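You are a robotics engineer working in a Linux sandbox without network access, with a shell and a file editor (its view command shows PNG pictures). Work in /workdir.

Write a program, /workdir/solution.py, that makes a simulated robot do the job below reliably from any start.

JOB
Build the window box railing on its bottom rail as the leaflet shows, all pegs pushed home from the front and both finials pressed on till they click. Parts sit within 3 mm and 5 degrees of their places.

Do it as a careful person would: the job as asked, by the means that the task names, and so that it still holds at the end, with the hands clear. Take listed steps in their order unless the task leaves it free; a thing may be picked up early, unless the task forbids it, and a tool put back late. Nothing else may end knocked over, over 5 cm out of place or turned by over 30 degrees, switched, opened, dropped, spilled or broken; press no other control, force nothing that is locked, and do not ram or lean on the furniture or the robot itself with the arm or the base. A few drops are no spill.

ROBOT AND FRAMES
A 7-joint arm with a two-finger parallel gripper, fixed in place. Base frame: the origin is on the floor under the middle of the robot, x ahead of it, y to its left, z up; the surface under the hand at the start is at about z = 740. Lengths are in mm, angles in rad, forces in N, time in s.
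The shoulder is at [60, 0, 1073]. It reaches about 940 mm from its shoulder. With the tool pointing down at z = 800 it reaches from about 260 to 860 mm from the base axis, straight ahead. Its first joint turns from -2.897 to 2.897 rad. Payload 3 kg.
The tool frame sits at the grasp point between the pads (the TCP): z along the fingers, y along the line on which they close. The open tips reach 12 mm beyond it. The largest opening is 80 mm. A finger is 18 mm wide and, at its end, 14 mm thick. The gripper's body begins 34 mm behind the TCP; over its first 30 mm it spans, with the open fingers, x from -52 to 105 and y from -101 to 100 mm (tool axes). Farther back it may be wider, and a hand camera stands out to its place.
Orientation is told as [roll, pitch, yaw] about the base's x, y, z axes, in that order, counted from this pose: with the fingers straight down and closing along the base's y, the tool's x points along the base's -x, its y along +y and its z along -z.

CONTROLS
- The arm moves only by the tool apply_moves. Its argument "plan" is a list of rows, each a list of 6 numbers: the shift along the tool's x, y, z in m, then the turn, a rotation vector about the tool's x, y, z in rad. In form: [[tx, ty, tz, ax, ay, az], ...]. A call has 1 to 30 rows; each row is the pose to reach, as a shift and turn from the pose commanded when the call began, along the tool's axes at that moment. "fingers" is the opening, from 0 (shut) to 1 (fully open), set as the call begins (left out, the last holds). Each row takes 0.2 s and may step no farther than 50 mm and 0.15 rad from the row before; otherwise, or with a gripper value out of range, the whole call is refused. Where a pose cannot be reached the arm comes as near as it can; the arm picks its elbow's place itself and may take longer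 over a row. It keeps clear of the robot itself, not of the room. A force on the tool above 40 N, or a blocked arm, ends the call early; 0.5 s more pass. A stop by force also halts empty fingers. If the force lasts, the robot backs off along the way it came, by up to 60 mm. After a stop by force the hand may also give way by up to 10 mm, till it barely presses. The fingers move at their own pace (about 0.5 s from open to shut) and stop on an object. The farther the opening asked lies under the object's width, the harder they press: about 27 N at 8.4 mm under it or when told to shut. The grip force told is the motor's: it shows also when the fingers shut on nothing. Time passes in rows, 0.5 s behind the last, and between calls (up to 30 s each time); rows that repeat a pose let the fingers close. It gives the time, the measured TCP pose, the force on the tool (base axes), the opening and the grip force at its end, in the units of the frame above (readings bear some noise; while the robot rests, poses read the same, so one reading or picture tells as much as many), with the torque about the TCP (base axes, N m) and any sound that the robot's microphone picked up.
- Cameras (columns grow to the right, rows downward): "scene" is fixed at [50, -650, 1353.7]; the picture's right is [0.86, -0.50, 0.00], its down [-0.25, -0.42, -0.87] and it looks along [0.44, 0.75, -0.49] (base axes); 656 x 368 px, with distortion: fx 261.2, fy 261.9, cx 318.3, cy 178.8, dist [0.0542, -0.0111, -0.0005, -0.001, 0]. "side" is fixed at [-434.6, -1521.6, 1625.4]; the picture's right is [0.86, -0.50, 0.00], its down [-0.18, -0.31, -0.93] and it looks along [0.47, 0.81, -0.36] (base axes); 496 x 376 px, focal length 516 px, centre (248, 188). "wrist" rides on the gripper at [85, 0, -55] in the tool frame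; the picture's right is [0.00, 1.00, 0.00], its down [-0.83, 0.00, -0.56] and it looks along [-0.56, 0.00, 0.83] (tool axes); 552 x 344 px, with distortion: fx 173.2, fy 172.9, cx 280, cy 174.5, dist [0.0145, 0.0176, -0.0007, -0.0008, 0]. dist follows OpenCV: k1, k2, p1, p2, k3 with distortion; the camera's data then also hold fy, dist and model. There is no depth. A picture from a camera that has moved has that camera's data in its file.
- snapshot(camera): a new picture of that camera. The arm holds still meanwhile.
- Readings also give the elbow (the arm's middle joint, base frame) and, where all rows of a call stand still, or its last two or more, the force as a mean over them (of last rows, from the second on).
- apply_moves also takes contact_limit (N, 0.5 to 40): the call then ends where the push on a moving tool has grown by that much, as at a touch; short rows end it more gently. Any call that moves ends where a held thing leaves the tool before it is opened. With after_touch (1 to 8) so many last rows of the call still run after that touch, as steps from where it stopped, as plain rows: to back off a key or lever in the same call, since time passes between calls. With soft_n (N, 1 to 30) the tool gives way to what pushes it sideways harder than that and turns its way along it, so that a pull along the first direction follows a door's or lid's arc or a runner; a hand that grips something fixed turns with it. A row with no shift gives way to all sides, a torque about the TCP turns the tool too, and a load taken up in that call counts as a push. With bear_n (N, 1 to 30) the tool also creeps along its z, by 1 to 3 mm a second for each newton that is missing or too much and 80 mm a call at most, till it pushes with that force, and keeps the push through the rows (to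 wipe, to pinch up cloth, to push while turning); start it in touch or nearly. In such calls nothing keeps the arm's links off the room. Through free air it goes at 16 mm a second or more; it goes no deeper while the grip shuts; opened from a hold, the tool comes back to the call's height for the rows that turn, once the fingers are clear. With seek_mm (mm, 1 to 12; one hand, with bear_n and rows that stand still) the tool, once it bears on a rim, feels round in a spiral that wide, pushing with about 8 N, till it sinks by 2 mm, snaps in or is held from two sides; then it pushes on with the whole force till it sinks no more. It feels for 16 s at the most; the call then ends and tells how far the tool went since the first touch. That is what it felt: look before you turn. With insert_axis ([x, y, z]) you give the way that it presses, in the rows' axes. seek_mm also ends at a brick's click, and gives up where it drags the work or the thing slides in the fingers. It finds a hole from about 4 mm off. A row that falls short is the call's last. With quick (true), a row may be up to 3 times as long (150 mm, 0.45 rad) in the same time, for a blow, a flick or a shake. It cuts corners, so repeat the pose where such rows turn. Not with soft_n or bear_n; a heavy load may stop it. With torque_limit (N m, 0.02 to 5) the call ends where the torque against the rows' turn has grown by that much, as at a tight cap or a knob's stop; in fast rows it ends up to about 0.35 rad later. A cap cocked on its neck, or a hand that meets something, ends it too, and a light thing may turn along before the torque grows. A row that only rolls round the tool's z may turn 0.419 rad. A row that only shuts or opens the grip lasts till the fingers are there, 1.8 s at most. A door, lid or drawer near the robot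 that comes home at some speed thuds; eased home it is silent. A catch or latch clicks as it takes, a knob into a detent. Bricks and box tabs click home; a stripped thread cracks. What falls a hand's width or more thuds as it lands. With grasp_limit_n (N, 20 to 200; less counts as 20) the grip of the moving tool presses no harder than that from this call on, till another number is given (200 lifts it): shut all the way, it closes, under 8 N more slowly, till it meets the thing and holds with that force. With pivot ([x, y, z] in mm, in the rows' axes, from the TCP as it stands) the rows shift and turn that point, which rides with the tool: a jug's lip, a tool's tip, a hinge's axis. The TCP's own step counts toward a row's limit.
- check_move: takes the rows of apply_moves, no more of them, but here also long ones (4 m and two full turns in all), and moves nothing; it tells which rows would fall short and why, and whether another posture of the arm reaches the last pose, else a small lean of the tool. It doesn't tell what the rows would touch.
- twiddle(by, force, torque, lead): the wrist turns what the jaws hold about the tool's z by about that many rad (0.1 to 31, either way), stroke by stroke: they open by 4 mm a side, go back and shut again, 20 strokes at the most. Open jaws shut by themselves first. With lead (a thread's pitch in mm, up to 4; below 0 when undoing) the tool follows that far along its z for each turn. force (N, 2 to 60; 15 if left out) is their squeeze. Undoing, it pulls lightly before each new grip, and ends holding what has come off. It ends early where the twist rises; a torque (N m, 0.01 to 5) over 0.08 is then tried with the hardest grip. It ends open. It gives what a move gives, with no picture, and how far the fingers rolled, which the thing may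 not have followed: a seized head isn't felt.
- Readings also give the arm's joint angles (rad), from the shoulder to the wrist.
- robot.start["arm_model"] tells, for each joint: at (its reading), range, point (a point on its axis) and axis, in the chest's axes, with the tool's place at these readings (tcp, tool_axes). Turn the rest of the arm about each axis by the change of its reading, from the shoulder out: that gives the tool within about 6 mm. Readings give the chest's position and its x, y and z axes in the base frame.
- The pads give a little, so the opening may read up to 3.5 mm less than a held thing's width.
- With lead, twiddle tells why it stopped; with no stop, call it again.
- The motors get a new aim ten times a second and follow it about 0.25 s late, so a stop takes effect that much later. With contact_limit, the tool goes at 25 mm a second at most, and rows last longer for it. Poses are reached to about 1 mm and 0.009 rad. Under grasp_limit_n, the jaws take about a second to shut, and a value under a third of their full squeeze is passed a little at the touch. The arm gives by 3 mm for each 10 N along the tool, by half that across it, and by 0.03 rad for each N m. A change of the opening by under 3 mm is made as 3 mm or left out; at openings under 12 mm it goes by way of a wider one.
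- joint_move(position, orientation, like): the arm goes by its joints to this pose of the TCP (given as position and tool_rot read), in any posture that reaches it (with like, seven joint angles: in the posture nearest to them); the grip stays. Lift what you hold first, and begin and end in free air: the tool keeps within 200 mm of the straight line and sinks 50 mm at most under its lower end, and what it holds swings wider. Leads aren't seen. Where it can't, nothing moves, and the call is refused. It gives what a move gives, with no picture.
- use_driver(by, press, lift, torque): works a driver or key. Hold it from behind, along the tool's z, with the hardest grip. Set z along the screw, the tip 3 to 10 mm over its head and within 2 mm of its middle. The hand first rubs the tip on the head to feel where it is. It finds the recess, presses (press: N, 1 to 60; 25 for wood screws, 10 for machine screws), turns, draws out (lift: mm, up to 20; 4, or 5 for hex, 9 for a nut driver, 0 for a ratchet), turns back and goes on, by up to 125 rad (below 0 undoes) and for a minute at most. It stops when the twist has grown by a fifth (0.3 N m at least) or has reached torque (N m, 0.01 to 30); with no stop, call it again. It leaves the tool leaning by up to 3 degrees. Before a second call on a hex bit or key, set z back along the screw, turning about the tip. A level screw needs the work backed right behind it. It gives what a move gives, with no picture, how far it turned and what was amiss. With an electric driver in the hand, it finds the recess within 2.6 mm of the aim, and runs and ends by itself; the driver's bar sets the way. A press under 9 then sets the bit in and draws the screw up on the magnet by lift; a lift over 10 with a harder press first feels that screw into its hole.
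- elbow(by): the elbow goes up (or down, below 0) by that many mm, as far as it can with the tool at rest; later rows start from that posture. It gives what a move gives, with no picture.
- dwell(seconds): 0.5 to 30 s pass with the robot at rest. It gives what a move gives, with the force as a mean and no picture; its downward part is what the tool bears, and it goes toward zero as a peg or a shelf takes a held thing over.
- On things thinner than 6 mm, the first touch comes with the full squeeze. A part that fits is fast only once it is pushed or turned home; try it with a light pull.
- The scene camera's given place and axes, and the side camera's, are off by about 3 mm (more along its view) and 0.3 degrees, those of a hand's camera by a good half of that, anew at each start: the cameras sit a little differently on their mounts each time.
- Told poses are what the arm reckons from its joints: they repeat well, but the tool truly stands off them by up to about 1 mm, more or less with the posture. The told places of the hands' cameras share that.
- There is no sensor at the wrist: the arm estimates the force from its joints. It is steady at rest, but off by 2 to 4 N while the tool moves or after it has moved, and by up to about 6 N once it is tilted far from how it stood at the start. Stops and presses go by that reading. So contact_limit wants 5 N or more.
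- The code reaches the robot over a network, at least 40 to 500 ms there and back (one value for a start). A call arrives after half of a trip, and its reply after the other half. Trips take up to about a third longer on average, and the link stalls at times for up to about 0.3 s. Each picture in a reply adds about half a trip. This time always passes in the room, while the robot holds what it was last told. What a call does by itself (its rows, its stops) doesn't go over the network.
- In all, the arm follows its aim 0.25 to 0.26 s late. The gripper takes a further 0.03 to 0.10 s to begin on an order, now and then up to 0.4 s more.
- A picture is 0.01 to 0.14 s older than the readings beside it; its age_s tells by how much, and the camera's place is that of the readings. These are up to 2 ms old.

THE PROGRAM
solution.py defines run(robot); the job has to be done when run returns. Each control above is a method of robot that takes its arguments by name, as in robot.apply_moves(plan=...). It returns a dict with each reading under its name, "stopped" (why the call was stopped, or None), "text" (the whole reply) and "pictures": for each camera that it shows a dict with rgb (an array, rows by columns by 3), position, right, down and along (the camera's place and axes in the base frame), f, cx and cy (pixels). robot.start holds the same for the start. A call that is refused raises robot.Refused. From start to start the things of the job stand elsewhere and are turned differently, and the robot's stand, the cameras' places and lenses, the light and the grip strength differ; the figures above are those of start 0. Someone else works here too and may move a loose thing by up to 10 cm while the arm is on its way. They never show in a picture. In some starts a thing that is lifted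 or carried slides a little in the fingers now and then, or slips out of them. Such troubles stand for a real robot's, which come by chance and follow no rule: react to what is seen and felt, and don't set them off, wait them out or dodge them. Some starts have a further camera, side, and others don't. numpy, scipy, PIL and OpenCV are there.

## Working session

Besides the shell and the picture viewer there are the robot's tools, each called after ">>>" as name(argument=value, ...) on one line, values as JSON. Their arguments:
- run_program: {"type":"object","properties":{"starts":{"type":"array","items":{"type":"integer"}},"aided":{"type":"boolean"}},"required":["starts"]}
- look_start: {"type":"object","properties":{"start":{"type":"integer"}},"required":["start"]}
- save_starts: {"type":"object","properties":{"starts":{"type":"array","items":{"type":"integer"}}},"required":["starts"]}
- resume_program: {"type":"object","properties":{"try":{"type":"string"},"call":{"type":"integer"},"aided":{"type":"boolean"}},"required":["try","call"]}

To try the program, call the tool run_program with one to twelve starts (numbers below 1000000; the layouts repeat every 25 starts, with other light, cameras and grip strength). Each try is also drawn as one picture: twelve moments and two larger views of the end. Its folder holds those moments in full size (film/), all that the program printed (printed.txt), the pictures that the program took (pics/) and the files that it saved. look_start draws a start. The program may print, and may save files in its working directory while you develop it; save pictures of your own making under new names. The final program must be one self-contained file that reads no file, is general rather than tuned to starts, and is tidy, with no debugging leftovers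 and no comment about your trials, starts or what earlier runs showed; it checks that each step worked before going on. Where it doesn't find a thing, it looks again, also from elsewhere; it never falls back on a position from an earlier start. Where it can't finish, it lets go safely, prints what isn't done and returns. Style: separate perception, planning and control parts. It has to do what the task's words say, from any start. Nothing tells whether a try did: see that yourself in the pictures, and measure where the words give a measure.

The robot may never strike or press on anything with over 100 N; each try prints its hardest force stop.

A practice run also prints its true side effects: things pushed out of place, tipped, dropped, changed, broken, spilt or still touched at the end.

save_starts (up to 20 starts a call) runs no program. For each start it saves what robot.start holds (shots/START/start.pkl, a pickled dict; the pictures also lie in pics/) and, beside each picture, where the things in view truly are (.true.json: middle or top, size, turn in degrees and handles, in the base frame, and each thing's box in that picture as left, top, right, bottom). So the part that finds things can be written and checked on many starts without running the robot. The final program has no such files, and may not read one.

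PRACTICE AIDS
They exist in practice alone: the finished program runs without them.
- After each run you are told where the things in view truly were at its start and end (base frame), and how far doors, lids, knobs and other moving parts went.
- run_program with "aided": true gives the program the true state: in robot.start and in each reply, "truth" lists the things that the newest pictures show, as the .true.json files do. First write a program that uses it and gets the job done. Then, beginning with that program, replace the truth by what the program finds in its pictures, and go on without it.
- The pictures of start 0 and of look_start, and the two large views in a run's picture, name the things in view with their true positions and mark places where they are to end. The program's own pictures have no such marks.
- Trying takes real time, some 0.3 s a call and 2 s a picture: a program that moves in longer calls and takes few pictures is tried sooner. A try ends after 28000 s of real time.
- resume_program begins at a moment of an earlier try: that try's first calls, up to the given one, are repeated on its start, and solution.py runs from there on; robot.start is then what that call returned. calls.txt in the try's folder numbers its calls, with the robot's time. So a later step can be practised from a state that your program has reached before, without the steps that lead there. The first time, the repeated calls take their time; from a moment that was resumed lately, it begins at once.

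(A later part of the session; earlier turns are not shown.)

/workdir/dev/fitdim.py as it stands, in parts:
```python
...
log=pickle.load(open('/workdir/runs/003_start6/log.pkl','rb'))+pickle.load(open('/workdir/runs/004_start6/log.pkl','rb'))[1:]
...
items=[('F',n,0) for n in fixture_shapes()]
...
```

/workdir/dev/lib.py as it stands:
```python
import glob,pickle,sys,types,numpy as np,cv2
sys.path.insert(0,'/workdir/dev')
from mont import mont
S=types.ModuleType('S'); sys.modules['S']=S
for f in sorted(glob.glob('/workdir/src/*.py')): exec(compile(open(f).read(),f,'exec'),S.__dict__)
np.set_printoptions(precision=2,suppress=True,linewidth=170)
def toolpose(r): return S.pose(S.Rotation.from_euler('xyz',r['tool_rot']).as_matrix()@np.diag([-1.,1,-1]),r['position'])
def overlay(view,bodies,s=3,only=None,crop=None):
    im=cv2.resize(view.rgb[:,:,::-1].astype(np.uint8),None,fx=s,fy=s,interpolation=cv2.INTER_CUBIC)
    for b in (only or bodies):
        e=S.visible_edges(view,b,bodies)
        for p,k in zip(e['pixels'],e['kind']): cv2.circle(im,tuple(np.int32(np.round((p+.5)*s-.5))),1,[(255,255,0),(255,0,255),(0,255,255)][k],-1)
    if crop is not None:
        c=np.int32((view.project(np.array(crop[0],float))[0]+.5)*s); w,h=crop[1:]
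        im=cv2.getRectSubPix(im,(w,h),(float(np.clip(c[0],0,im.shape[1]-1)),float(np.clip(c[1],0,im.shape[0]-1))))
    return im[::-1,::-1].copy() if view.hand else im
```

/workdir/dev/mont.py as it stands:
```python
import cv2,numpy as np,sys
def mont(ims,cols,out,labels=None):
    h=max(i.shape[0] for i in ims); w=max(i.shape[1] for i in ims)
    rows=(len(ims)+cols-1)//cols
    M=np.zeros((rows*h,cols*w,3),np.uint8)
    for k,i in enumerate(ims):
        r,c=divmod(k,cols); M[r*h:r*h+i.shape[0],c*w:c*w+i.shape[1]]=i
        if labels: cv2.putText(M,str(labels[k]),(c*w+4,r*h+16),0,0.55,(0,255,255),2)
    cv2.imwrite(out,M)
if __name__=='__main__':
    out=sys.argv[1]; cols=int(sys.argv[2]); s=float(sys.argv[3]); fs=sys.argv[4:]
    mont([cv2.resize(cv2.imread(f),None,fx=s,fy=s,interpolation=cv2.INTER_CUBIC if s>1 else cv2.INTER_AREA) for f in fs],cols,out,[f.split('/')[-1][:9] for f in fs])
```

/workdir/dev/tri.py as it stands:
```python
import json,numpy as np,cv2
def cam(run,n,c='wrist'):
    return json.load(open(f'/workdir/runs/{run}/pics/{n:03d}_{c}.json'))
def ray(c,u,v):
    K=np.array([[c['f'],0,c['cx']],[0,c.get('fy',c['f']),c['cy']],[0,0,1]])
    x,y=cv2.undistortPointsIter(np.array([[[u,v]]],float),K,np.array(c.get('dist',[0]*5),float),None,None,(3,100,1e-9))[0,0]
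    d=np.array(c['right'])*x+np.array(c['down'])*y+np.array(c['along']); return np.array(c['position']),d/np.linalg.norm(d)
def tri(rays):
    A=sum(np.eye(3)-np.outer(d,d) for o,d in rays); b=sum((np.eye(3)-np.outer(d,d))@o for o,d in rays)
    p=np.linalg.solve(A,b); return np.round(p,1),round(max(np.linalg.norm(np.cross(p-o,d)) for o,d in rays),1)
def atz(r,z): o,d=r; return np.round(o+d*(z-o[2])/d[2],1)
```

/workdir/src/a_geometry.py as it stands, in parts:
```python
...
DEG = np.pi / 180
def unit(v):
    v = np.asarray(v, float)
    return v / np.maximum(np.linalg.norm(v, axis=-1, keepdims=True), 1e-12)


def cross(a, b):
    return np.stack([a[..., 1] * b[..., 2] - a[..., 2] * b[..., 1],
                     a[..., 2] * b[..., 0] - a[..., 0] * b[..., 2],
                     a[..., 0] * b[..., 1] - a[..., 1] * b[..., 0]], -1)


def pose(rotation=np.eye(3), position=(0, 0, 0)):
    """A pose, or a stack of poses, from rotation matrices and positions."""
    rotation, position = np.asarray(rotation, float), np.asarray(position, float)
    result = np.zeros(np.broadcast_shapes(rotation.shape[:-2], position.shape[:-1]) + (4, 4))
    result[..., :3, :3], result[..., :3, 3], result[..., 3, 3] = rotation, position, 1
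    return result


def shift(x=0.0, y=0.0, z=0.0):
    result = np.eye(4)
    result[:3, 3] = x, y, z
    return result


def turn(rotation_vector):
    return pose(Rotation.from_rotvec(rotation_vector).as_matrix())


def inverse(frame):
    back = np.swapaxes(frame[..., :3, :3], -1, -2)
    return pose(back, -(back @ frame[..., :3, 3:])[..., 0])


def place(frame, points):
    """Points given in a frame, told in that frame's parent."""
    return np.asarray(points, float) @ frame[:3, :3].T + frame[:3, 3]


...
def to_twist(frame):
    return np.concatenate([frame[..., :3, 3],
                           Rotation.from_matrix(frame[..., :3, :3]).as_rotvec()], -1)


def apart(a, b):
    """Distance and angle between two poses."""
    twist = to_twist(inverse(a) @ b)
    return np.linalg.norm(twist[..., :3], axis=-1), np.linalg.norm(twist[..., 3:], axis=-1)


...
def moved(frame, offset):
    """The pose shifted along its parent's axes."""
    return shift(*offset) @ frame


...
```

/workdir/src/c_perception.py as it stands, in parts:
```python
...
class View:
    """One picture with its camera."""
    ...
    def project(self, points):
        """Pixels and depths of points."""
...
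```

View /workdir/v/a.png

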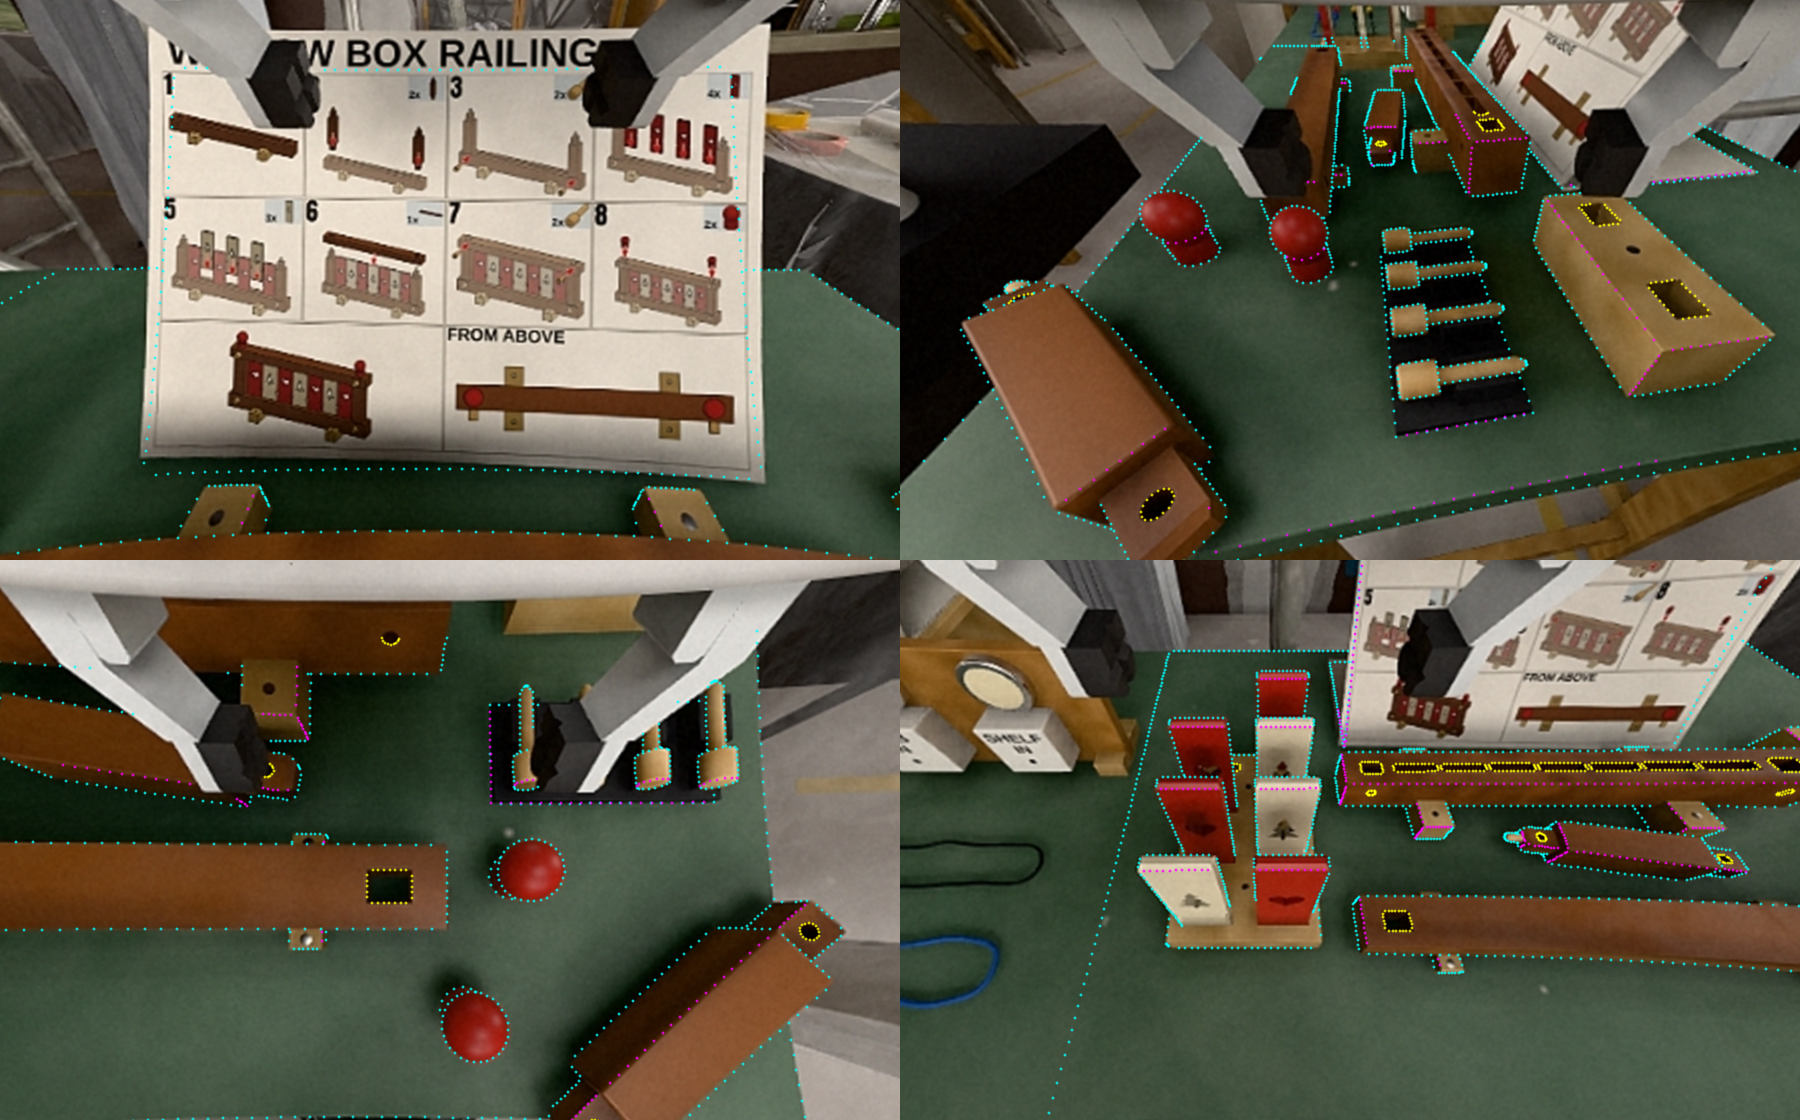

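```bash
cd /workdir
python3 - <<'E'
import sys; sys.path.insert(0,'dev')
from tri import *
def r(n,x,y): return ray(cam('003_start6',n),552-(x%994)/1.8,344-(y%619)/1.8)
c=json.load(open('shots/0/pics/000_scene.json'))
for a,b in (((6,1660,170),(409,139.4)),((18,1662,1160),(371,208)),((13,309,1135),(317.4,166.6)),((11,315,160),(344,113))):
    p,e=tri([r(*a),ray(c,*b)]); print(p-[565,185,740],e)
print(tri([r(18,1662,1160),r(24,1497,216)]))
E
cat > src/d_planning.py <<'E'
# ======================================================================================
# PLANNING
# ======================================================================================

class Kinematics:
    """The arm's forward and inverse kinematics, for whole stacks of postures at once."""

    def __init__(self, start):
        model = start["arm_model"]
        chest = pose(np.array(start["chest axes"]).T, start["chest position"])
        self.zero = np.array(model["at"])
        self.low, self.high = np.array(model["range"]).T
        self.points = place(chest, model["point"])
        self.axes = unit(np.array(model["axis"]) @ chest[:3, :3].T)
        tool_axes = Rotation.from_matrix(np.array(model["tool_axes"]).T).as_matrix()
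        self.tool = chest @ pose(tool_axes, model["tcp"])
        self.skews = np.array([cross(np.eye(3), axis) for axis in self.axes])

    def chain(self, joints):
        """The tool's poses, and a point on each joint's axis with that axis."""
        angles = (np.atleast_2d(joints) - self.zero)[..., None, None]
        turns = np.eye(3) + np.sin(angles) * self.skews + (1 - np.cos(angles)) * (self.skews @ self.skews)
        frames = pose(turns, self.points - (turns @ self.points[..., None])[..., 0])
        for k in range(1, 7):
            frames[:, k] = frames[:, k - 1] @ frames[:, k]
        points = (frames[..., :3, :3] @ self.points[..., None])[..., 0] + frames[..., :3, 3]
        axes = (frames[..., :3, :3] @ self.axes[..., None])[..., 0]
        return frames[:, 6] @ self.tool, points, axes

    def forward(self, joints):
        tools = self.chain(joints)[0]
        return tools if np.ndim(joints) > 1 else tools[0]

    def room(self, joints):
        """How far the joint nearest to the end of its range is from it."""
        return np.minimum(joints - self.low, self.high - joints).min(-1)

    def solve(self, targets, seeds, rounds=30, ease=0.0):
        """Postures near the seeds that reach the targets, and which of them do."""
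        joints = np.array(np.broadcast_to(seeds, (len(targets), 7)), float)
        for count in range(rounds + 1):
            tools, points, axes = self.chain(joints)
            spin = Rotation.from_matrix(targets[:, :3, :3] @ tools[:, :3, :3].transpose(0, 2, 1))
            error = np.c_[(targets[:, :3, 3] - tools[:, :3, 3]) / 400, spin.as_rotvec()]
            if count == rounds:
                return joints, np.linalg.norm(error, axis=1) < 2e-3
            columns = np.concatenate([cross(axes, tools[:, None, :3, 3] - points) / 400, axes], 2)
            push = np.maximum(0.5 - (joints - self.low), 0) - np.maximum(0.5 - (self.high - joints), 0)
            push *= ease * (count < rounds - 5)
            error -= (columns * push[..., None]).sum(1)
            free = np.clip(np.minimum(joints - self.low, self.high - joints) / 0.3, 0.02, 1)[..., None]
            gram = columns.transpose(0, 2, 1) @ (free * columns) + 5e-4 * np.eye(6)
            step = push + ((free * columns) @ np.linalg.solve(gram, error[..., None]))[..., 0]
            step /= np.maximum(1, abs(step).max(1, keepdims=True) / 0.45)
            joints = np.clip(joints + step, self.low, self.high)


E
cat > dev/ex2.py <<'E'
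import pickle,time
LOG=open('log.txt','w')
def say(*a): print(*a,file=LOG,flush=True)
np.set_printoptions(precision=2,suppress=True,linewidth=200)
DOWN=pose(np.diag([-1.,1,-1]))
def tp(r): return pose(Rotation.from_euler('xyz',r['tool_rot']).as_matrix(),r['position'])@DOWN
class A:
    def __init__(s,robot): s.r=robot; s.last=robot.start; s.T=tp(s.last); s.log=[]; s.k=Kinematics(robot.start)
    def rep(s,tag):
        l=s.last; e=to_twist(inverse(s.T)@tp(l))
        say(tag,l['time'],l['position'],'err',e[:3],(e[3:]*1e3).round(),'F',l['force'],'w',l['gripper_width'],l['gripper_force'],np.array(l['joint angles']),l['stopped'] or '',{k:v for k,v in l.items() if k not in('stopped','text','time','position','tool_rot','force','ft_torque','gripper_width','gripper_force','joint angles','elbow','chest position','chest axes','pictures','truth') and 'allow' not in k} or '')
    def go(s,T,tag='go',step=45,hold=1,**k):
        d,a=apart(s.T,T); n=int(min(29-hold,max(1,np.ceil(d/step),np.ceil(a/.14)))); t=to_twist(inverse(s.T)@T)*[1e-3,1e-3,1e-3,1,1,1]
        s.last=s.r.apply_moves(plan=[list(t*min(1,(i+1)/n)) for i in range(n+hold)],**k); s.T=T; s.rep(tag)
        if s.last['stopped'] or 'bear_n' in k:
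            s.T=tp(s.last); s.last=s.r.apply_moves(plan=[[0]*6]); s.rep('  still')
    def jm(s,T,seed=None,tag='jm'):
        q,ok=s.k.solve(T[None],s.last['joint angles'] if seed is None else seed,60,0.5); say('  ik',q[0],ok)
        try:
            s.last=s.r.joint_move(position=list(T[:3,3]),orientation=list(Rotation.from_matrix((T@DOWN)[:3,:3]).as_euler('xyz')),like=list(q[0])); s.T=T; s.rep(tag)
            say('  fk err',to_twist(inverse(s.k.forward(np.array(s.last['joint angles'])))@tp(s.last)))
        except s.r.Refused as e: say('REFUSED',e)
    def snap(s,c='wrist'):
        r=dict(s.r.snapshot(camera=c)); r['last']={k:v for k,v in s.last.items() if k!='pictures'}; s.log.append(r); say('SNAP',len(s.log)-1,c); pickle.dump(s.log,open('log.pkl','wb'))
    def truth(s,name): say('  truth',[(t['centre'],t['yaw'],t['tilt'],t['foot_top_z']) for t in s.last['truth'] if name in t['name']])
def TP(x,y,z,yaw=0,pitch=0): return shift(x,y,z)@turn(yaw*DEG*Z)@turn(pitch*DEG*Y)@DOWN
E
cat src/a_geometry.py src/d_planning.py dev/ex2.py > solution.py; cat >> solution.py <<'E'
def run(robot):
    a=A(robot)
    p=robot.start['pictures']['scene']; c=p['position']+330*p['along']; say(c)
    for yaw in (0,-50,60,130):
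        a.jm(TP(c[0],c[1],c[2]-40,yaw)); a.snap('scene')
    a.jm(TP(420,-150,1000,0))
    a.jm(TP(400,-215,900,-90,50)); a.go(a.T,fingers=0,hold=3); a.snap()
    a.jm(TP(700,-120,900,0,0)); a.go(TP(700,-120,765)); a.go(TP(700,-120,745),'touch tip',2,contact_limit=5); a.go(TP(700,-120,880))
    for pitch in (45,60,75):
        a.jm(TP(720,-50,880,-90,pitch)); a.go(TP(720,-50,800,-90,pitch)); a.go(TP(720,-50,745,-90,pitch),'touch back%d'%pitch,2,contact_limit=5); a.snap('scene'); a.go(TP(720,-50,880,-90,pitch))
    a.jm(TP(650,-120,1000,0,0))
    for pitch in (-30,-45,-60):
        a.jm(TP(720,-70,920,90,pitch)); a.go(TP(720,-70,830,90,pitch)); a.go(TP(720,-70,745,90,pitch),'touch cam%d'%pitch,2,contact_limit=5); a.go(TP(720,-70,920,90,pitch))
    a.jm(TP(500,-100,1050,0,0))
    a.jm(TP(565,-15,1000,0,-55),[0.8,0.8,-0.8,2.5,-1.5,-0.2,1.2]); a.go(TP(565,-15,930,0,-55),step=10); a.go(TP(565,-15,1000,0,-55),step=10)
    a.jm(TP(415,485,1000,90,0)); a.go(TP(415,485,930,90),fingers=.4); a.snap(); a.go(TP(415,485,888,90),contact_limit=8); a.go(a.T,fingers=0,hold=4); a.snap()
    a.go(TP(415,485,930,90),step=8); a.go(TP(415,485,1000,90)); a.snap(); a.go(TP(440,380,1130,90)); a.snap('scene');  a.go(TP(440,380,1130,150)); a.snap('scene'); a.truth('heart')
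    a.go(TP(565,236,1000,90)); a.go(TP(565,236,950,90)); a.snap(); a.truth('heart'); a.go(TP(565,236,915,90),'insert',2,contact_limit=8); a.snap(); a.truth('heart')
    a.go(a.T,fingers=.4,hold=3); a.go(TP(565,236,1000,90)); a.snap(); a.truth('heart')
    a.go(TP(410,185,1000,90),fingers=.8); a.go(TP(410,185,820,90)); a.go(TP(410,185,768,90),contact_limit=8);  a.go(a.T,fingers=0,hold=4); a.snap()
    a.go(TP(410,185,1000,90),step=20); a.snap(); a.truth('top'); a.go(TP(400,150,1100,90),step=20)
    a.go(shift(440,130,1130)@turn(-50*DEG*Z)@turn(-60*DEG*Y)@TP(0,0,0,90),step=20); a.snap('scene')
    a.go(TP(410,185,1100,90),step=20)
    a.go(shift(450,250,1200)@turn(60*DEG*Z)@turn(-60*DEG*Y)@TP(0,0,0,90),step=20)
    a.go(shift(480,300,1200)@turn(95*DEG*Z)@turn(-110*DEG*Y)@TP(0,0,0,90),step=20); a.snap('scene'); a.snap(); a.truth('top')
E
```

```text
[ 237.9 -210.3  262.8] 3.0
[  79.9 -209.6    8.2] 9.4
[ 85.7 210.1  10.8] 3.4
[242.9 212.1 265.1] 0.1
(array([636.9, -20.7, 745.1]), np.float64(0.0))
```

>>> run_program(starts=[6], aided=true)

```text
start 6: the program ran to its end; ended at 179 s after 92 calls; force stops 0; side effects: rl top is still touched; picture: runs/005_start6/film.png
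truly, at the start (base frame, mm): heart board middle [415.0, 485.0, 824.0], turned -90.0 degrees; fir board middle [415.0, 555.0, 824.0], turned -90.0 degrees; heart board middle [475.0, 555.0, 824.0], turned -90.0 degrees; fir board middle [475.0, 485.0, 824.0], turned -90.0 degrees; heart board middle [595.0, 485.0, 824.0], turned -90.0 degrees; fir board middle [535.0, 485.0, 824.0], turned -90.0 degrees; heart board middle [535.0, 555.0, 824.0], turned -90.0 degrees; railing post middle [491.0, 141.0, 757.0], turned 172.0 degrees; peg middle [502.0, -96.0, 760.0], turned -90.0 degrees; peg middle [502.0, -132.0, 760.0], turned -90.0 degrees; railing post middle [332.0, -175.0, 757.0], turned -138.0 degrees; peg middle [502.0, -168.0, 760.0], turned -90.0 degrees; peg middle [502.0, -204.0, 760.0], turned -90.0 degrees; top rail middle [410.0, 185.0, 767.0], turned -90.0 degrees; finial middle [337.0, -60.0, 764.0], turned -55.0 degrees; finial middle [420.0, -92.0, 764.0], turned -95.0 degrees
truly, at the end (base frame, mm): heart board middle [565.0, 236.0, 858.0], turned -90.0 degrees; fir board middle [415.0, 555.0, 824.0], turned -90.0 degrees; heart board middle [475.0, 555.0, 824.0], turned -90.0 degrees; fir board middle [475.0, 485.0, 824.0], turned -90.0 degrees; heart board middle [595.0, 485.0, 824.0], turned -90.0 degrees; fir board middle [535.0, 485.0, 824.0], turned -90.0 degrees; heart board middle [535.0, 555.0, 824.0], turned -90.0 degrees; railing post middle [491.0, 141.0, 757.0], turned 172.0 degrees; peg middle [502.0, -96.0, 760.0], turned -90.0 degrees; peg middle [502.0, -132.0, 760.0], turned -90.0 degrees; railing post middle [332.0, -175.0, 757.0], turned -138.0 degrees; peg middle [502.0, -168.0, 760.0], turned -90.0 degrees; peg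 middle [502.0, -204.0, 760.0], turned -90.0 degrees; top rail middle [479.0, 299.0, 1199.0], turned 5.0 degrees; finial middle [337.0, -60.0, 764.0], turned -55.0 degrees; finial middle [420.0, -92.0, 764.0], turned -95.0 degrees
```

```bash
cd /workdir; d=$(ls -d runs/*_start6 | tail -1); echo $d; sed 's/  */ /g' $d/log.txt | cut -c1-330 | grep -v SNAP | awk 'NR<7 || !/fk err/' | grep -v '^go.*w 0' | head -90
```

```text
runs/005_start6
[ 432.27 387.47 1045.18]
 ik [ 0.92 0.04 -0.11 2.19 0.01 0.9 0.8 ] [ True]
jm 1.7 [432.7, 387.5, 1004.8] err [-0.43 0.03 0.38] [ 5. 2. -0.] F [0.5, 0.5, 1.2] w 80.0 0.1 [ 0.89 0.05 -0.09 2.19 0. 0.91 0.8 ] 
 fk err [-0.01 0.65 -0.6 -0. -0. -0. ]
 ik [ 0.96 0.05 -0.16 2.19 0.01 0.9 1.67] [ True]
jm 4.5 [432.4, 387.7, 1005.1] err [0.1 0.24 0.08] [ 4. -0. -2.] F [1.1, 1.0, -0.2] w 80.0 0.1 [ 0.89 0.05 -0.09 2.19 0.01 0.91 1.67] 
 ik [ 0.85 0.04 -0.04 2.19 0. 0.9 -0.24] [ True]
jm 8.8 [431.8, 387.8, 1005.1] err [-0.05 0.58 0.08] [2. 3. 0.] F [0.8, 1.3, 0.5] w 80.0 0.0 [ 0.81 0.04 -0.01 2.19 -0. 0.91 -0.24] 
 ik [ 0.79 0.04 0.02 2.19 -0. 0.9 -1.46] [ True]
jm 12.1 [432.2, 387.3, 1005.3] err [ 0.08 0.17 -0.12] [ 0. 2. -2.] F [0.2, 0.2, 0.8] w 80.0 0.0 [ 0.76 0.04 0.04 2.19 -0.01 0.9 -1.46] 
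 ik [-0.02 -0.41 -0.38 2.67 -0.19 0.87 -0.25] [ True]
jm 15.6 [419.8, -150.3, 999.7] err [ 0.2 -0.3 0.3] [2. 4. 2.] F [0.5, 1.2, 1.2] w 80.0 0.0 [-0.01 -0.41 -0.39 2.67 -0.2 0.87 -0.24] 
 ik [-0.15 0.3 -0.67 2.27 0.7 1.46 0.3 ] [ True]
jm 17.9 [399.8, -215.2, 900.0] err [-0.13 -0.2 -0.15] [-3. 3. 5.] F [1.4, 0.5, 0.9] w 80.0 0.1 [-0.17 0.3 -0.66 2.27 0.7 1.46 0.31] 
 ik [ 0.16 0.54 -0.38 1.81 0.26 0.84 -0.35] [ True]
jm 22.5 [700.7, -119.4, 900.1] err [-0.7 0.6 -0.1] [ 2. 2. -1.] F [1.7, -1.0, 0.9] w 0.0 20.3 [ 0.16 0.55 -0.38 1.8 0.26 0.84 -0.35] 
touch tip 26.9 [699.9, -120.3, 752.2] err [ 0.1 -0.3 -7.2] [3. 0. 2.] F [1.0, -0.4, 0.8] w 0.0 21.1 [ 0.08 0.83 -0.28 1.75 0.35 0.61 -0.4 ] stopped in row 9: the force on the tool changed by as much as was asked; the commanded pose now lies on the row's line, as far along as the tool got {'stopped in row 9': "the force on the to
 still 28.0 [699.9, -120.2, 752.2] err [ 0. 0.1 -0. ] [0. 0. 0.] F [1.3, -0.3, 0.3] w 0.0 20.6 [ 0.08 0.83 -0.28 1.75 0.35 0.61 -0.4 ] {'mean force': [1.21, -0.37, 0.35]}
 ik [-0.02 0.74 -0.31 1.56 0.99 1.34 0.81] [ True]
jm 32.3 [719.9, -49.7, 880.6] err [ 0.64 -0.1 -0.21] [ 3. -0. 0.] F [0.7, -0.4, 0.4] w 0.0 20.6 [-0.04 0.74 -0.27 1.56 0.97 1.33 0.82] 
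touch back45 38.8 [720.1, -50.0, 764.9] err [ 14.07 0.1 -14.07] [ 4. -2. -1.] F [1.7, 1.4, 1.1] w 0.0 20.4 [-0.07 0.96 -0.24 1.47 1.04 1.24 0.71] stopped in row 20: the force on the tool changed by as much as was asked; the commanded pose now lies on the row's line, as far along as the tool got {'stopped in row 20': "the force o
 still 39.9 [720.2, -50.1, 765.0] err [-0. 0.1 -0.14] [-1. 0. 0.] F [1.8, 1.4, 1.7] w 0.0 20.3 [-0.07 0.96 -0.24 1.47 1.04 1.24 0.71] {'mean force': [1.72, 1.3, 1.1]}
 ik [-0.18 0.83 -0.19 1.47 1.09 1.52 0.76] [ True]
jm 43.6 [720.3, -49.8, 880.0] err [0.1 0.3 0.17] [-1. -5. 3.] F [0.4, 0.9, 0.2] w 0.0 20.3 [-0.18 0.83 -0.19 1.47 1.09 1.51 0.77] 
touch back60 49.0 [719.6, -50.3, 775.6] err [ 26.35 -0.4 -15.56] [-2. -2. 9.] F [0.3, 1.1, 1.0] w 0.0 20.0 [-0.21 1.04 -0.15 1.36 1.11 1.45 0.69] stopped in row 15: the force on the tool changed by as much as was asked; the commanded pose now lies on the row's line, as far along as the tool got {'stopped in row 15': "the force o
 still 50.1 [719.8, -50.3, 776.5] err [ 0.78 0.19 -0.45] [-2. 2. -6.] F [0.7, 1.3, 3.0] w 0.0 20.6 [-0.21 1.04 -0.15 1.37 1.11 1.45 0.68] {'mean force': [0.42, 1.19, 1.68]}
 ik [-0.32 0.94 -0.08 1.37 1.18 1.69 0.75] [ True]
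jm 53.8 [721.0, -50.1, 880.4] err [ 0.36 1. -0.2 ] [ 2. 0. -0.] F [0.8, 2.2, 0.4] w 0.0 20.3 [-0.32 0.94 -0.07 1.36 1.17 1.69 0.75] 
touch back75 58.1 [720.0, -50.2, 786.5] err [ 40.03 0. -10.93] [ 4. -2. 4.] F [0.7, 1.1, 1.9] w 0.0 19.7 [-0.33 1.15 -0.05 1.22 1.16 1.65 0.7 ] stopped in row 10: the force on the tool changed by as much as was asked; the commanded pose now lies on the row's line, as far along as the tool got {'stopped in row 10': "the force on 
 still 59.1 [720.1, -50.3, 786.5] err [-0.03 0.1 -0.1 ] [-1. -0. -1.] F [0.3, 1.1, 1.9] w 0.0 20.5 [-0.34 1.15 -0.05 1.23 1.16 1.65 0.7 ] {'mean force': [0.46, 1.12, 1.91]}
 ik [ 0.08 0.24 -0.3 1.95 0.09 0.96 -0.26] [ True]
jm 64.0 [650.1, -120.5, 999.6] err [-0.1 -0.5 0.4] [-4. 0. -4.] F [-0.3, 0.3, 1.7] w 0.0 20.6 [ 0.07 0.24 -0.28 1.95 0.09 0.96 -0.26] 
 ik [-0.28 0.59 0.07 1.64 0.53 1.1 -2.09] [ True]
jm 67.6 [720.0, -70.3, 919.7] err [0.41 0. 0.11] [-4. -3. -1.] F [1.4, 0.0, 0.5] w 0.0 20.4 [-0.3 0.59 0.08 1.63 0.52 1.11 -2.08] 
touch cam-30 75.3 [719.8, -70.7, 756.9] err [ -5.34 0.2 -10.66] [-7. 2. 3.] F [1.5, 2.3, 1.9] w 0.0 20.4 [-0.3 0.89 0.12 1.57 0.54 0.89 -2.19] stopped in row 27: the force on the tool changed by as much as was asked; the commanded pose now lies on the row's line, as far along as the tool got {'stopped in row 27': "the force on t
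 still 76.3 [720.3, -69.9, 757.8] err [-1.14 -0.49 -0.38] [ 6. -2. -6.] F [1.5, 0.1, 3.7] w 0.0 20.5 [-0.31 0.89 0.12 1.57 0.55 0.89 -2.2 ] {'mean force': [1.41, 1.11, 2.8]}
 ik [-0.44 0.67 0.19 1.56 0.67 1.25 -2.18] [ True]
jm 79.6 [720.3, -70.3, 919.8] err [ 0.35 -0.3 -0.07] [ 1. 3. -2.] F [1.3, 0.4, 0.3] w 0.0 20.1 [-0.45 0.68 0.2 1.56 0.66 1.25 -2.18] 
touch cam-45 86.4 [720.1, -70.0, 772.6] err [-19.52 -0.1 -19.52] [ 1. 3. -2.] F [1.5, 1.4, 1.0] w 0.0 20.2 [-0.44 0.95 0.21 1.48 0.66 1.09 -2.29] stopped in row 21: the force on the tool changed by as much as was asked; the commanded pose now lies on the row's line, as far along as the tool got {'stopped in row 21': "the force o
 still 87.6 [720.1, -70.0, 772.6] err [0. 0. 0.] [0. 0. 0.] F [1.6, 1.6, 1.3] w 0.0 20.4 [-0.44 0.95 0.21 1.48 0.66 1.09 -2.29] {'mean force': [1.55, 1.55, 1.4]}
 ik [-0.57 0.79 0.29 1.47 0.78 1.4 -2.23] [ True]
jm 90.8 [719.7, -70.0, 920.0] err [0. 0.3 0. ] [-0. -2. -4.] F [0.4, 1.3, 0.5] w 0.0 19.9 [-0.57 0.79 0.3 1.47 0.77 1.41 -2.24] 
touch cam-60 95.7 [720.5, -70.3, 800.0] err [-47.48 -0.5 -27.76] [-2. 0. -4.] F [1.0, 1.1, 0.7] w 0.0 20.1 [-0.55 1.02 0.28 1.38 0.74 1.31 -2.33] stopped in row 12: the force on the tool changed by as much as was asked; the commanded pose now lies on the row's line, as far along as the tool got {'stopped in row 12': "the force o
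 still 96.8 [720.5, -70.3, 800.0] err [0. 0. 0.] [0. 0. 0.] F [1.0, 0.9, 0.6] w 0.0 20.1 [-0.55 1.02 0.28 1.38 0.74 1.31 -2.33] {'mean force': [0.95, 0.87, 0.72]}
 ik [-0.6 -0.28 0.36 2.42 0.12 0.99 -0.32] [ True]
jm 102.1 [499.5, -99.9, 1049.4] err [0.5 0.1 0.6] [-2. 3. 2.] F [-0.6, 1.2, -0.3] w 0.0 20.5 [-0.57 -0.28 0.33 2.42 0.11 1. -0.31] 
 ik [ 1.74 -0.07 -1.77 2.81 0.03 -0.58 -0.09] [False]
jm 106.5 [565.4, -14.8, 1000.1] err [-0.31 0.2 0.27] [5. 2. 1.] F [-0.8, -2.0, 1.8] w 0.0 20.4 [ 1.3 -1.21 -1.5 2.64 -2.31 0.77 1.33] 
 ik [ 2.86 -1.1 -1.56 1.88 -1.11 1.45 0.02] [False]
jm 115.8 [414.8, 485.0, 1000.2] err [ 0. 0.2 -0.2] [0. 0. 2.] F [2.2, -0.1, 1.3] w 0.0 20.4 [ 1.42 0.26 -0.51 1.96 0.15 0.96 -0.73] 
go 117.3 [415.3, 484.7, 929.5] err [ 0.3 -0.3 0.5] [-0. 1. 2.] F [-0.5, 1.2, 1.1] w 32.0 0.0 [ 1.37 0.36 -0.46 2.01 0.22 0.81 -0.78] 
go 120.7 [415.2, 484.5, 887.8] err [ 0.5 -0.2 0.2] [-0. 1. 2.] F [-0.2, 1.0, 1.3] w 32.0 0.1 [ 1.37 0.44 -0.45 2.02 0.28 0.74 -0.82] 
go 122.7 [415.2, 484.5, 887.9] err [ 0.5 -0.2 0.1] [-0. 1. 2.] F [-0.3, 1.0, 1.4] w 10.1 26.3 [ 1.37 0.44 -0.45 2.02 0.28 0.74 -0.82] {'mean force': [-0.19, 0.99, 1.39]}
go 125.7 [415.1, 484.9, 930.0] err [ 0.1 -0.1 0. ] [-0. 1. 2.] F [1.0, 0.5, 0.4] w 10.1 25.9 [ 1.38 0.37 -0.47 2.01 0.22 0.82 -0.78] 
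go 127.2 [415.0, 485.2, 1000.5] err [-0.2 0. -0.5] [0. 0. 2.] F [0.2, 0.8, 0.3] w 10.1 25.2 [ 1.39 0.26 -0.48 1.96 0.14 0.96 -0.73] 
go 129.6 [440.4, 380.0, 1129.9] err [ 0. -0.4 0.1] [-0. 1. 2.] F [-0.2, 0.0, -0.2] w 10.1 26.0 [ 1.32 -0.08 -0.52 2. -0.04 1.22 -0.75] 
go 132.9 [440.2, 380.2, 1129.9] err [ 0.07 -0.27 0.1 ] [-0. 2. 3.] F [0.0, 0.8, 0.4] w 10.1 26.1 [ 1.31 -0.08 -0.51 2. -0.04 1.22 -1.8 ] 
 truth [([440.0, 380.0, 1066.0], -30.0, 0, [988.0, 1144.0]), ([475.0, 555.0, 824.0], -90.0, 0, [746.0, 902.0]), ([595.0, 485.0, 824.0], -90.0, 0, [746.0, 902.0]), ([535.0, 555.0, 824.0], -90.0, 0, [746.0, 902.0])]
go 136.2 [565.0, 235.8, 999.7] err [0.2 0. 0.3] [-4. 2. 2.] F [-0.1, 0.2, -0.1] w 10.1 25.8 [ 1.07 0.14 -0.65 2.12 0.1 0.92 -1.21] 
go 137.6 [565.1, 236.1, 949.8] err [-0.1 -0.1 0.2] [-2. 0. -0.] F [1.0, 0.7, -0.6] w 10.1 26.1 [ 1.08 0.23 -0.66 2.16 0.2 0.81 -1.27] 
 truth [([565.0, 236.0, 886.0], -90.0, 0, [808.0, 964.0]), ([475.0, 555.0, 824.0], -90.0, 0, [746.0, 902.0]), ([595.0, 485.0, 824.0], -90.0, 0, [746.0, 902.0]), ([535.0, 555.0, 824.0], -90.0, 0, [746.0, 902.0])]
insert 142.5 [565.8, 236.0, 922.2] err [ 0. -0.8 -7.2] [-4. 2. -0.] F [-1.1, 0.6, 1.8] w 10.1 26.2 [ 1.05 0.29 -0.62 2.17 0.25 0.75 -1.31] stopped in row 17: the force on the tool changed by as much as was asked; the commanded pose now lies on the row's line, as far along as the tool got {'stopped in row 17': "the force on the t
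 still 143.6 [564.9, 235.6, 922.2] err [0.4 0.9 0. ] [ 2. 0. -0.] F [-0.4, 0.7, 0.9] w 10.1 26.1 [ 1.06 0.29 -0.63 2.18 0.25 0.75 -1.31] {'mean force': [-0.63, 0.71, 1.25]}
 truth [([565.0, 236.0, 858.0], -90.0, 0, [780.0, 936.0]), ([475.0, 555.0, 824.0], -90.0, 0, [746.0, 902.0]), ([595.0, 485.0, 824.0], -90.0, 0, [746.0, 902.0]), ([535.0, 555.0, 824.0], -90.0, 0, [746.0, 902.0])]
go 146.1 [564.9, 235.6, 922.2] err [0.4 0.9 0. ] [ 2. 0. -0.] F [-0.6, 0.6, 0.9] w 32.0 0.1 [ 1.05 0.29 -0.63 2.18 0.25 0.75 -1.31] {'mean force': [-0.59, 0.62, 0.91]}
go 147.6 [563.7, 235.5, 999.9] err [0.5 1.3 0.1] [ 5. -0. -0.] F [0.3, 0.0, 0.3] w 32.0 0.0 [ 1.08 0.13 -0.66 2.13 0.1 0.9 -1.2 ] 
 truth [([565.0, 236.0, 858.0], -90.0, 0, [780.0, 936.0]), ([475.0, 555.0, 824.0], -90.0, 0, [746.0, 902.0]), ([595.0, 485.0, 824.0], -90.0, 0, [746.0, 902.0]), ([535.0, 555.0, 824.0], -90.0, 0, [746.0, 902.0])]
go 150.1 [409.1, 185.1, 999.2] err [-0.1 0.9 0.8] [ 7. -2. -2.] F [0.1, -1.1, 1.7] w 64.0 0.0 [ 1.04 -0.43 -0.56 2.65 -0.29 0.87 -0.86] 
go 151.9 [409.9, 185.3, 819.4] err [-0.3 0.1 0.6] [ 5. -0. -0.] F [0.7, 1.0, 0.4] w 64.0 0.1 [ 1.11 0.17 -0.55 2.72 0.32 0.28 -1.31] 
go 155.1 [409.7, 185.2, 766.6] err [-0.2 0.3 1.4] [ 5. -0. -0.] F [-0.8, 0.4, 0.5] w 64.0 0.1 [ 0.92 0.36 -0.29 2.66 0.65 0.17 -1.56] 
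go 157.2 [409.6, 185.1, 766.7] err [-0.1 0.4 1.3] [ 3. -0. -0.] F [-0.6, 0.3, 0.4] w 44.1 26.1 [ 0.92 0.36 -0.29 2.66 0.64 0.17 -1.56] {'mean force': [-0.37, 0.67, 0.7]}
go 161.3 [408.9, 184.5, 999.0] err [0.5 1.1 1. ] [ 3. -0. -0.] F [1.6, 0.5, -1.7] w 44.1 25.8 [ 1.1 -0.45 -0.62 2.65 -0.33 0.89 -0.83] 
 truth [([409.0, 184.0, 999.0], -90.0, 0, [984.0, 1014.0])]
go 164.2 [398.7, 149.9, 1099.2] err [0.1 1.3 0.8] [ 3. -0. -0.] F [1.2, -0.3, -2.6] w 44.1 25.6 [ 1.03 -0.68 -0.53 2.54 -0.35 1.22 -0.85] 
go 167.3 [438.1, 129.6, 1129.5] err [ 1.71 0.89 -0.54] [-0. -1. 6.] F [-2.1, -0.9, -0.6] w 44.1 26.3 [ 0.61 -0.5 0.12 2.6 -1.05 1.3 0.47] 
go 171.0 [408.8, 184.9, 1099.8] err [0.1 1.2 0.2] [ 4. -6. -0.] F [0.6, 1.6, -1.8] w 44.1 25.9 [ 1.05 -0.57 -0.5 2.49 -0.28 1.18 -0.84] 
go 174.3 [447.9, 249.7, 1198.8] err [-1.67 1.69 -0.53] [-0. 6. -2.] F [1.8, -0.5, -2.6] w 44.1 26.6 [ 1.36 -0.93 -0.91 2.72 -0.63 0.17 -1.7 ] 
go 177.2 [478.0, 299.5, 1199.9] err [-2.04 -0.02 -0.34] [1. 0. 2.] F [-0.4, 0.8, -3.2] w 44.1 25.9 [ 1.98 -1.72 -1.33 2.54 0.5 0.28 -3.44] 
 truth [([478.0, 299.0, 1200.0], 5.0, 110, [1174.0, 1226.0])]
```

```bash
cd /workdir
python3 - <<'E'
import sys; sys.path.insert(0,'dev')
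from lib import *; from S import *
log=pickle.load(open('runs/005_start6/log.pkl','rb'))
print([(i,list(r['pictures'])[0][0]) for i,r in enumerate(log)])
ims=[]
def crop(i,off,s,w=480,h=400):
    r=log[i]; v=View(list(r['pictures'].values())[0]); T=toolpose(r['last']); c=v.project(place(T,off))[0]
    return cv2.warpAffine(v.rgb[:,:,::-1].astype(np.uint8),np.array([[s,0,w/2-s*c[0]],[0,s,h/2-s*c[1]]]),(w,h),flags=cv2.INTER_CUBIC)
ims=[crop(i,(0,0,-50),1.8) for i in (0,1,2)]+[crop(11,(0,0,60),3.5),crop(12,(0,0,60),3.5),crop(13,(0,0,40),2),crop(16,(0,0,0),1.3),crop(len(log)-2,(0,0,0),.75),crop(4,(0,0,60),1.6)]
mont(ims,3,'v/a.png')
E
```

```text
[(0, 's'), (1, 's'), (2, 's'), (3, 's'), (4, 'w'), (5, 's'), (6, 's'), (7, 's'), (8, 'w'), (9, 'w'), (10, 'w'), (11, 's'), (12, 's'), (13, 'w'), (14, 'w'), (15, 'w'), (16, 'w'), (17, 'w'), (18, 's'), (19, 's'), (20, 'w')]
```

View /workdir/v/a.png

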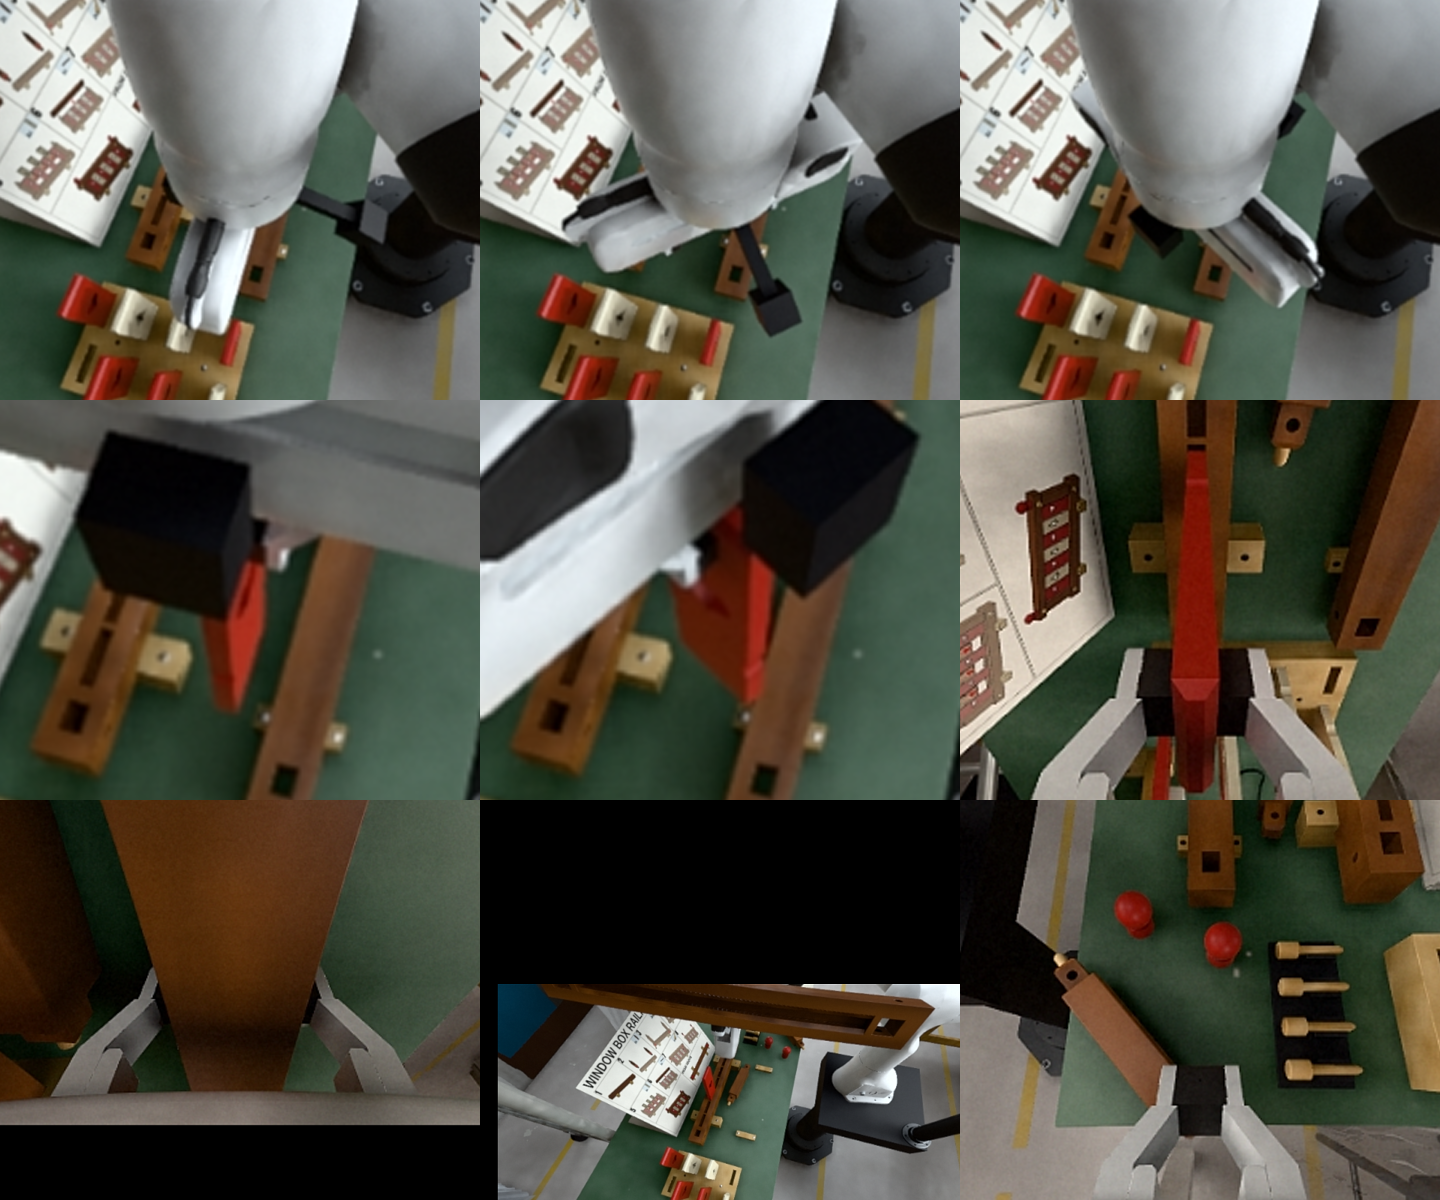

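```bash
cd /workdir; sed -i "s/l\['stopped'\] or '',{k:v for k,v in l.items() if k not in/(l['stopped'] or '')[:60],{k:v for k,v in l.items() if 'stopped' not in k and 'mean' not in k and k not in/; s/say('  fk err'.*/pass/; s/; say('  ik',q\[0\],ok)//" dev/ex2.py
cat src/a_geometry.py src/d_planning.py dev/ex2.py > solution.py; cat >> solution.py <<'E'
def run(robot):
    a=A(robot)
    a.jm(TP(500,-100,1000,0)); a.go(a.T,fingers=0,hold=3)
    for pitch in (40,55,65,75,85):
        a.jm(TP(752,-60,860,-90,pitch)); a.go(TP(752,-60,795,-90,pitch)); a.go(TP(752,-60,742,-90,pitch),'touch back%d'%pitch,2,contact_limit=6); a.go(TP(752,-60,860,-90,pitch))
    a.jm(TP(600,-150,950,0,0)); a.go(a.T,fingers=1)
    a.jm(TP(502,-200,860,90,-30)); a.go(TP(502,-200,800,90,-30)); a.snap(); a.go(TP(502,-200,860,90,-30)); a.go(TP(425,-150,860,90,-25)); a.go(TP(425,-150,815,90,-25)); a.snap(); a.go(TP(425,-150,950,90,0))
    # finial underside, then back
    a.go(TP(420,-92,850,0)); a.go(TP(420,-92,771,0),contact_limit=8,fingers=.6); a.go(a.T,'grip',fingers=0,hold=4); a.go(TP(420,-92,850,0)); a.snap(); a.truth('finial'); a.go(TP(420,-92,772,0),step=10); a.go(a.T,fingers=.6,hold=3); a.go(TP(420,-92,900,0))
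    # peg into the empty rail
    G=TP(480,-168,760,0,-15); a.go(moved(G,(0,0,60)),fingers=.35); a.snap(); a.go(G,contact_limit=8); a.go(a.T,'grip',fingers=0,hold=4); a.go(moved(G,(0,0,100))); a.snap(); a.truth('peg')
    a.go(TP(484,-15,860,0,-15)); a.go(TP(484,-15,785,0,-15),'pre',contact_limit=8); a.snap(); a.truth('peg')
    for x in (495,505,515,525,530,532,534,536):
        a.go(TP(x,-15,785,0,-15),'in',2,contact_limit=15)
    a.snap(); a.truth('peg'); a.go(a.T,fingers=.4,hold=3); a.go(TP(500,-15,800,0,-15)); a.go(a.T,fingers=1); a.snap(); a.truth('peg')
    a.go(TP(450,-15,1000,0)); a.jm(TP(415,485,1000,0)); a.go(TP(415,485,930,0),fingers=.66); a.go(TP(415,485,898,0),contact_limit=8); a.go(a.T,'grip',fingers=0,hold=4); a.go(TP(415,485,1000,0),step=10); a.go(TP(330,385,1000,0));  a.snap(); a.truth('heart')
E
```

```text
(no output)
```

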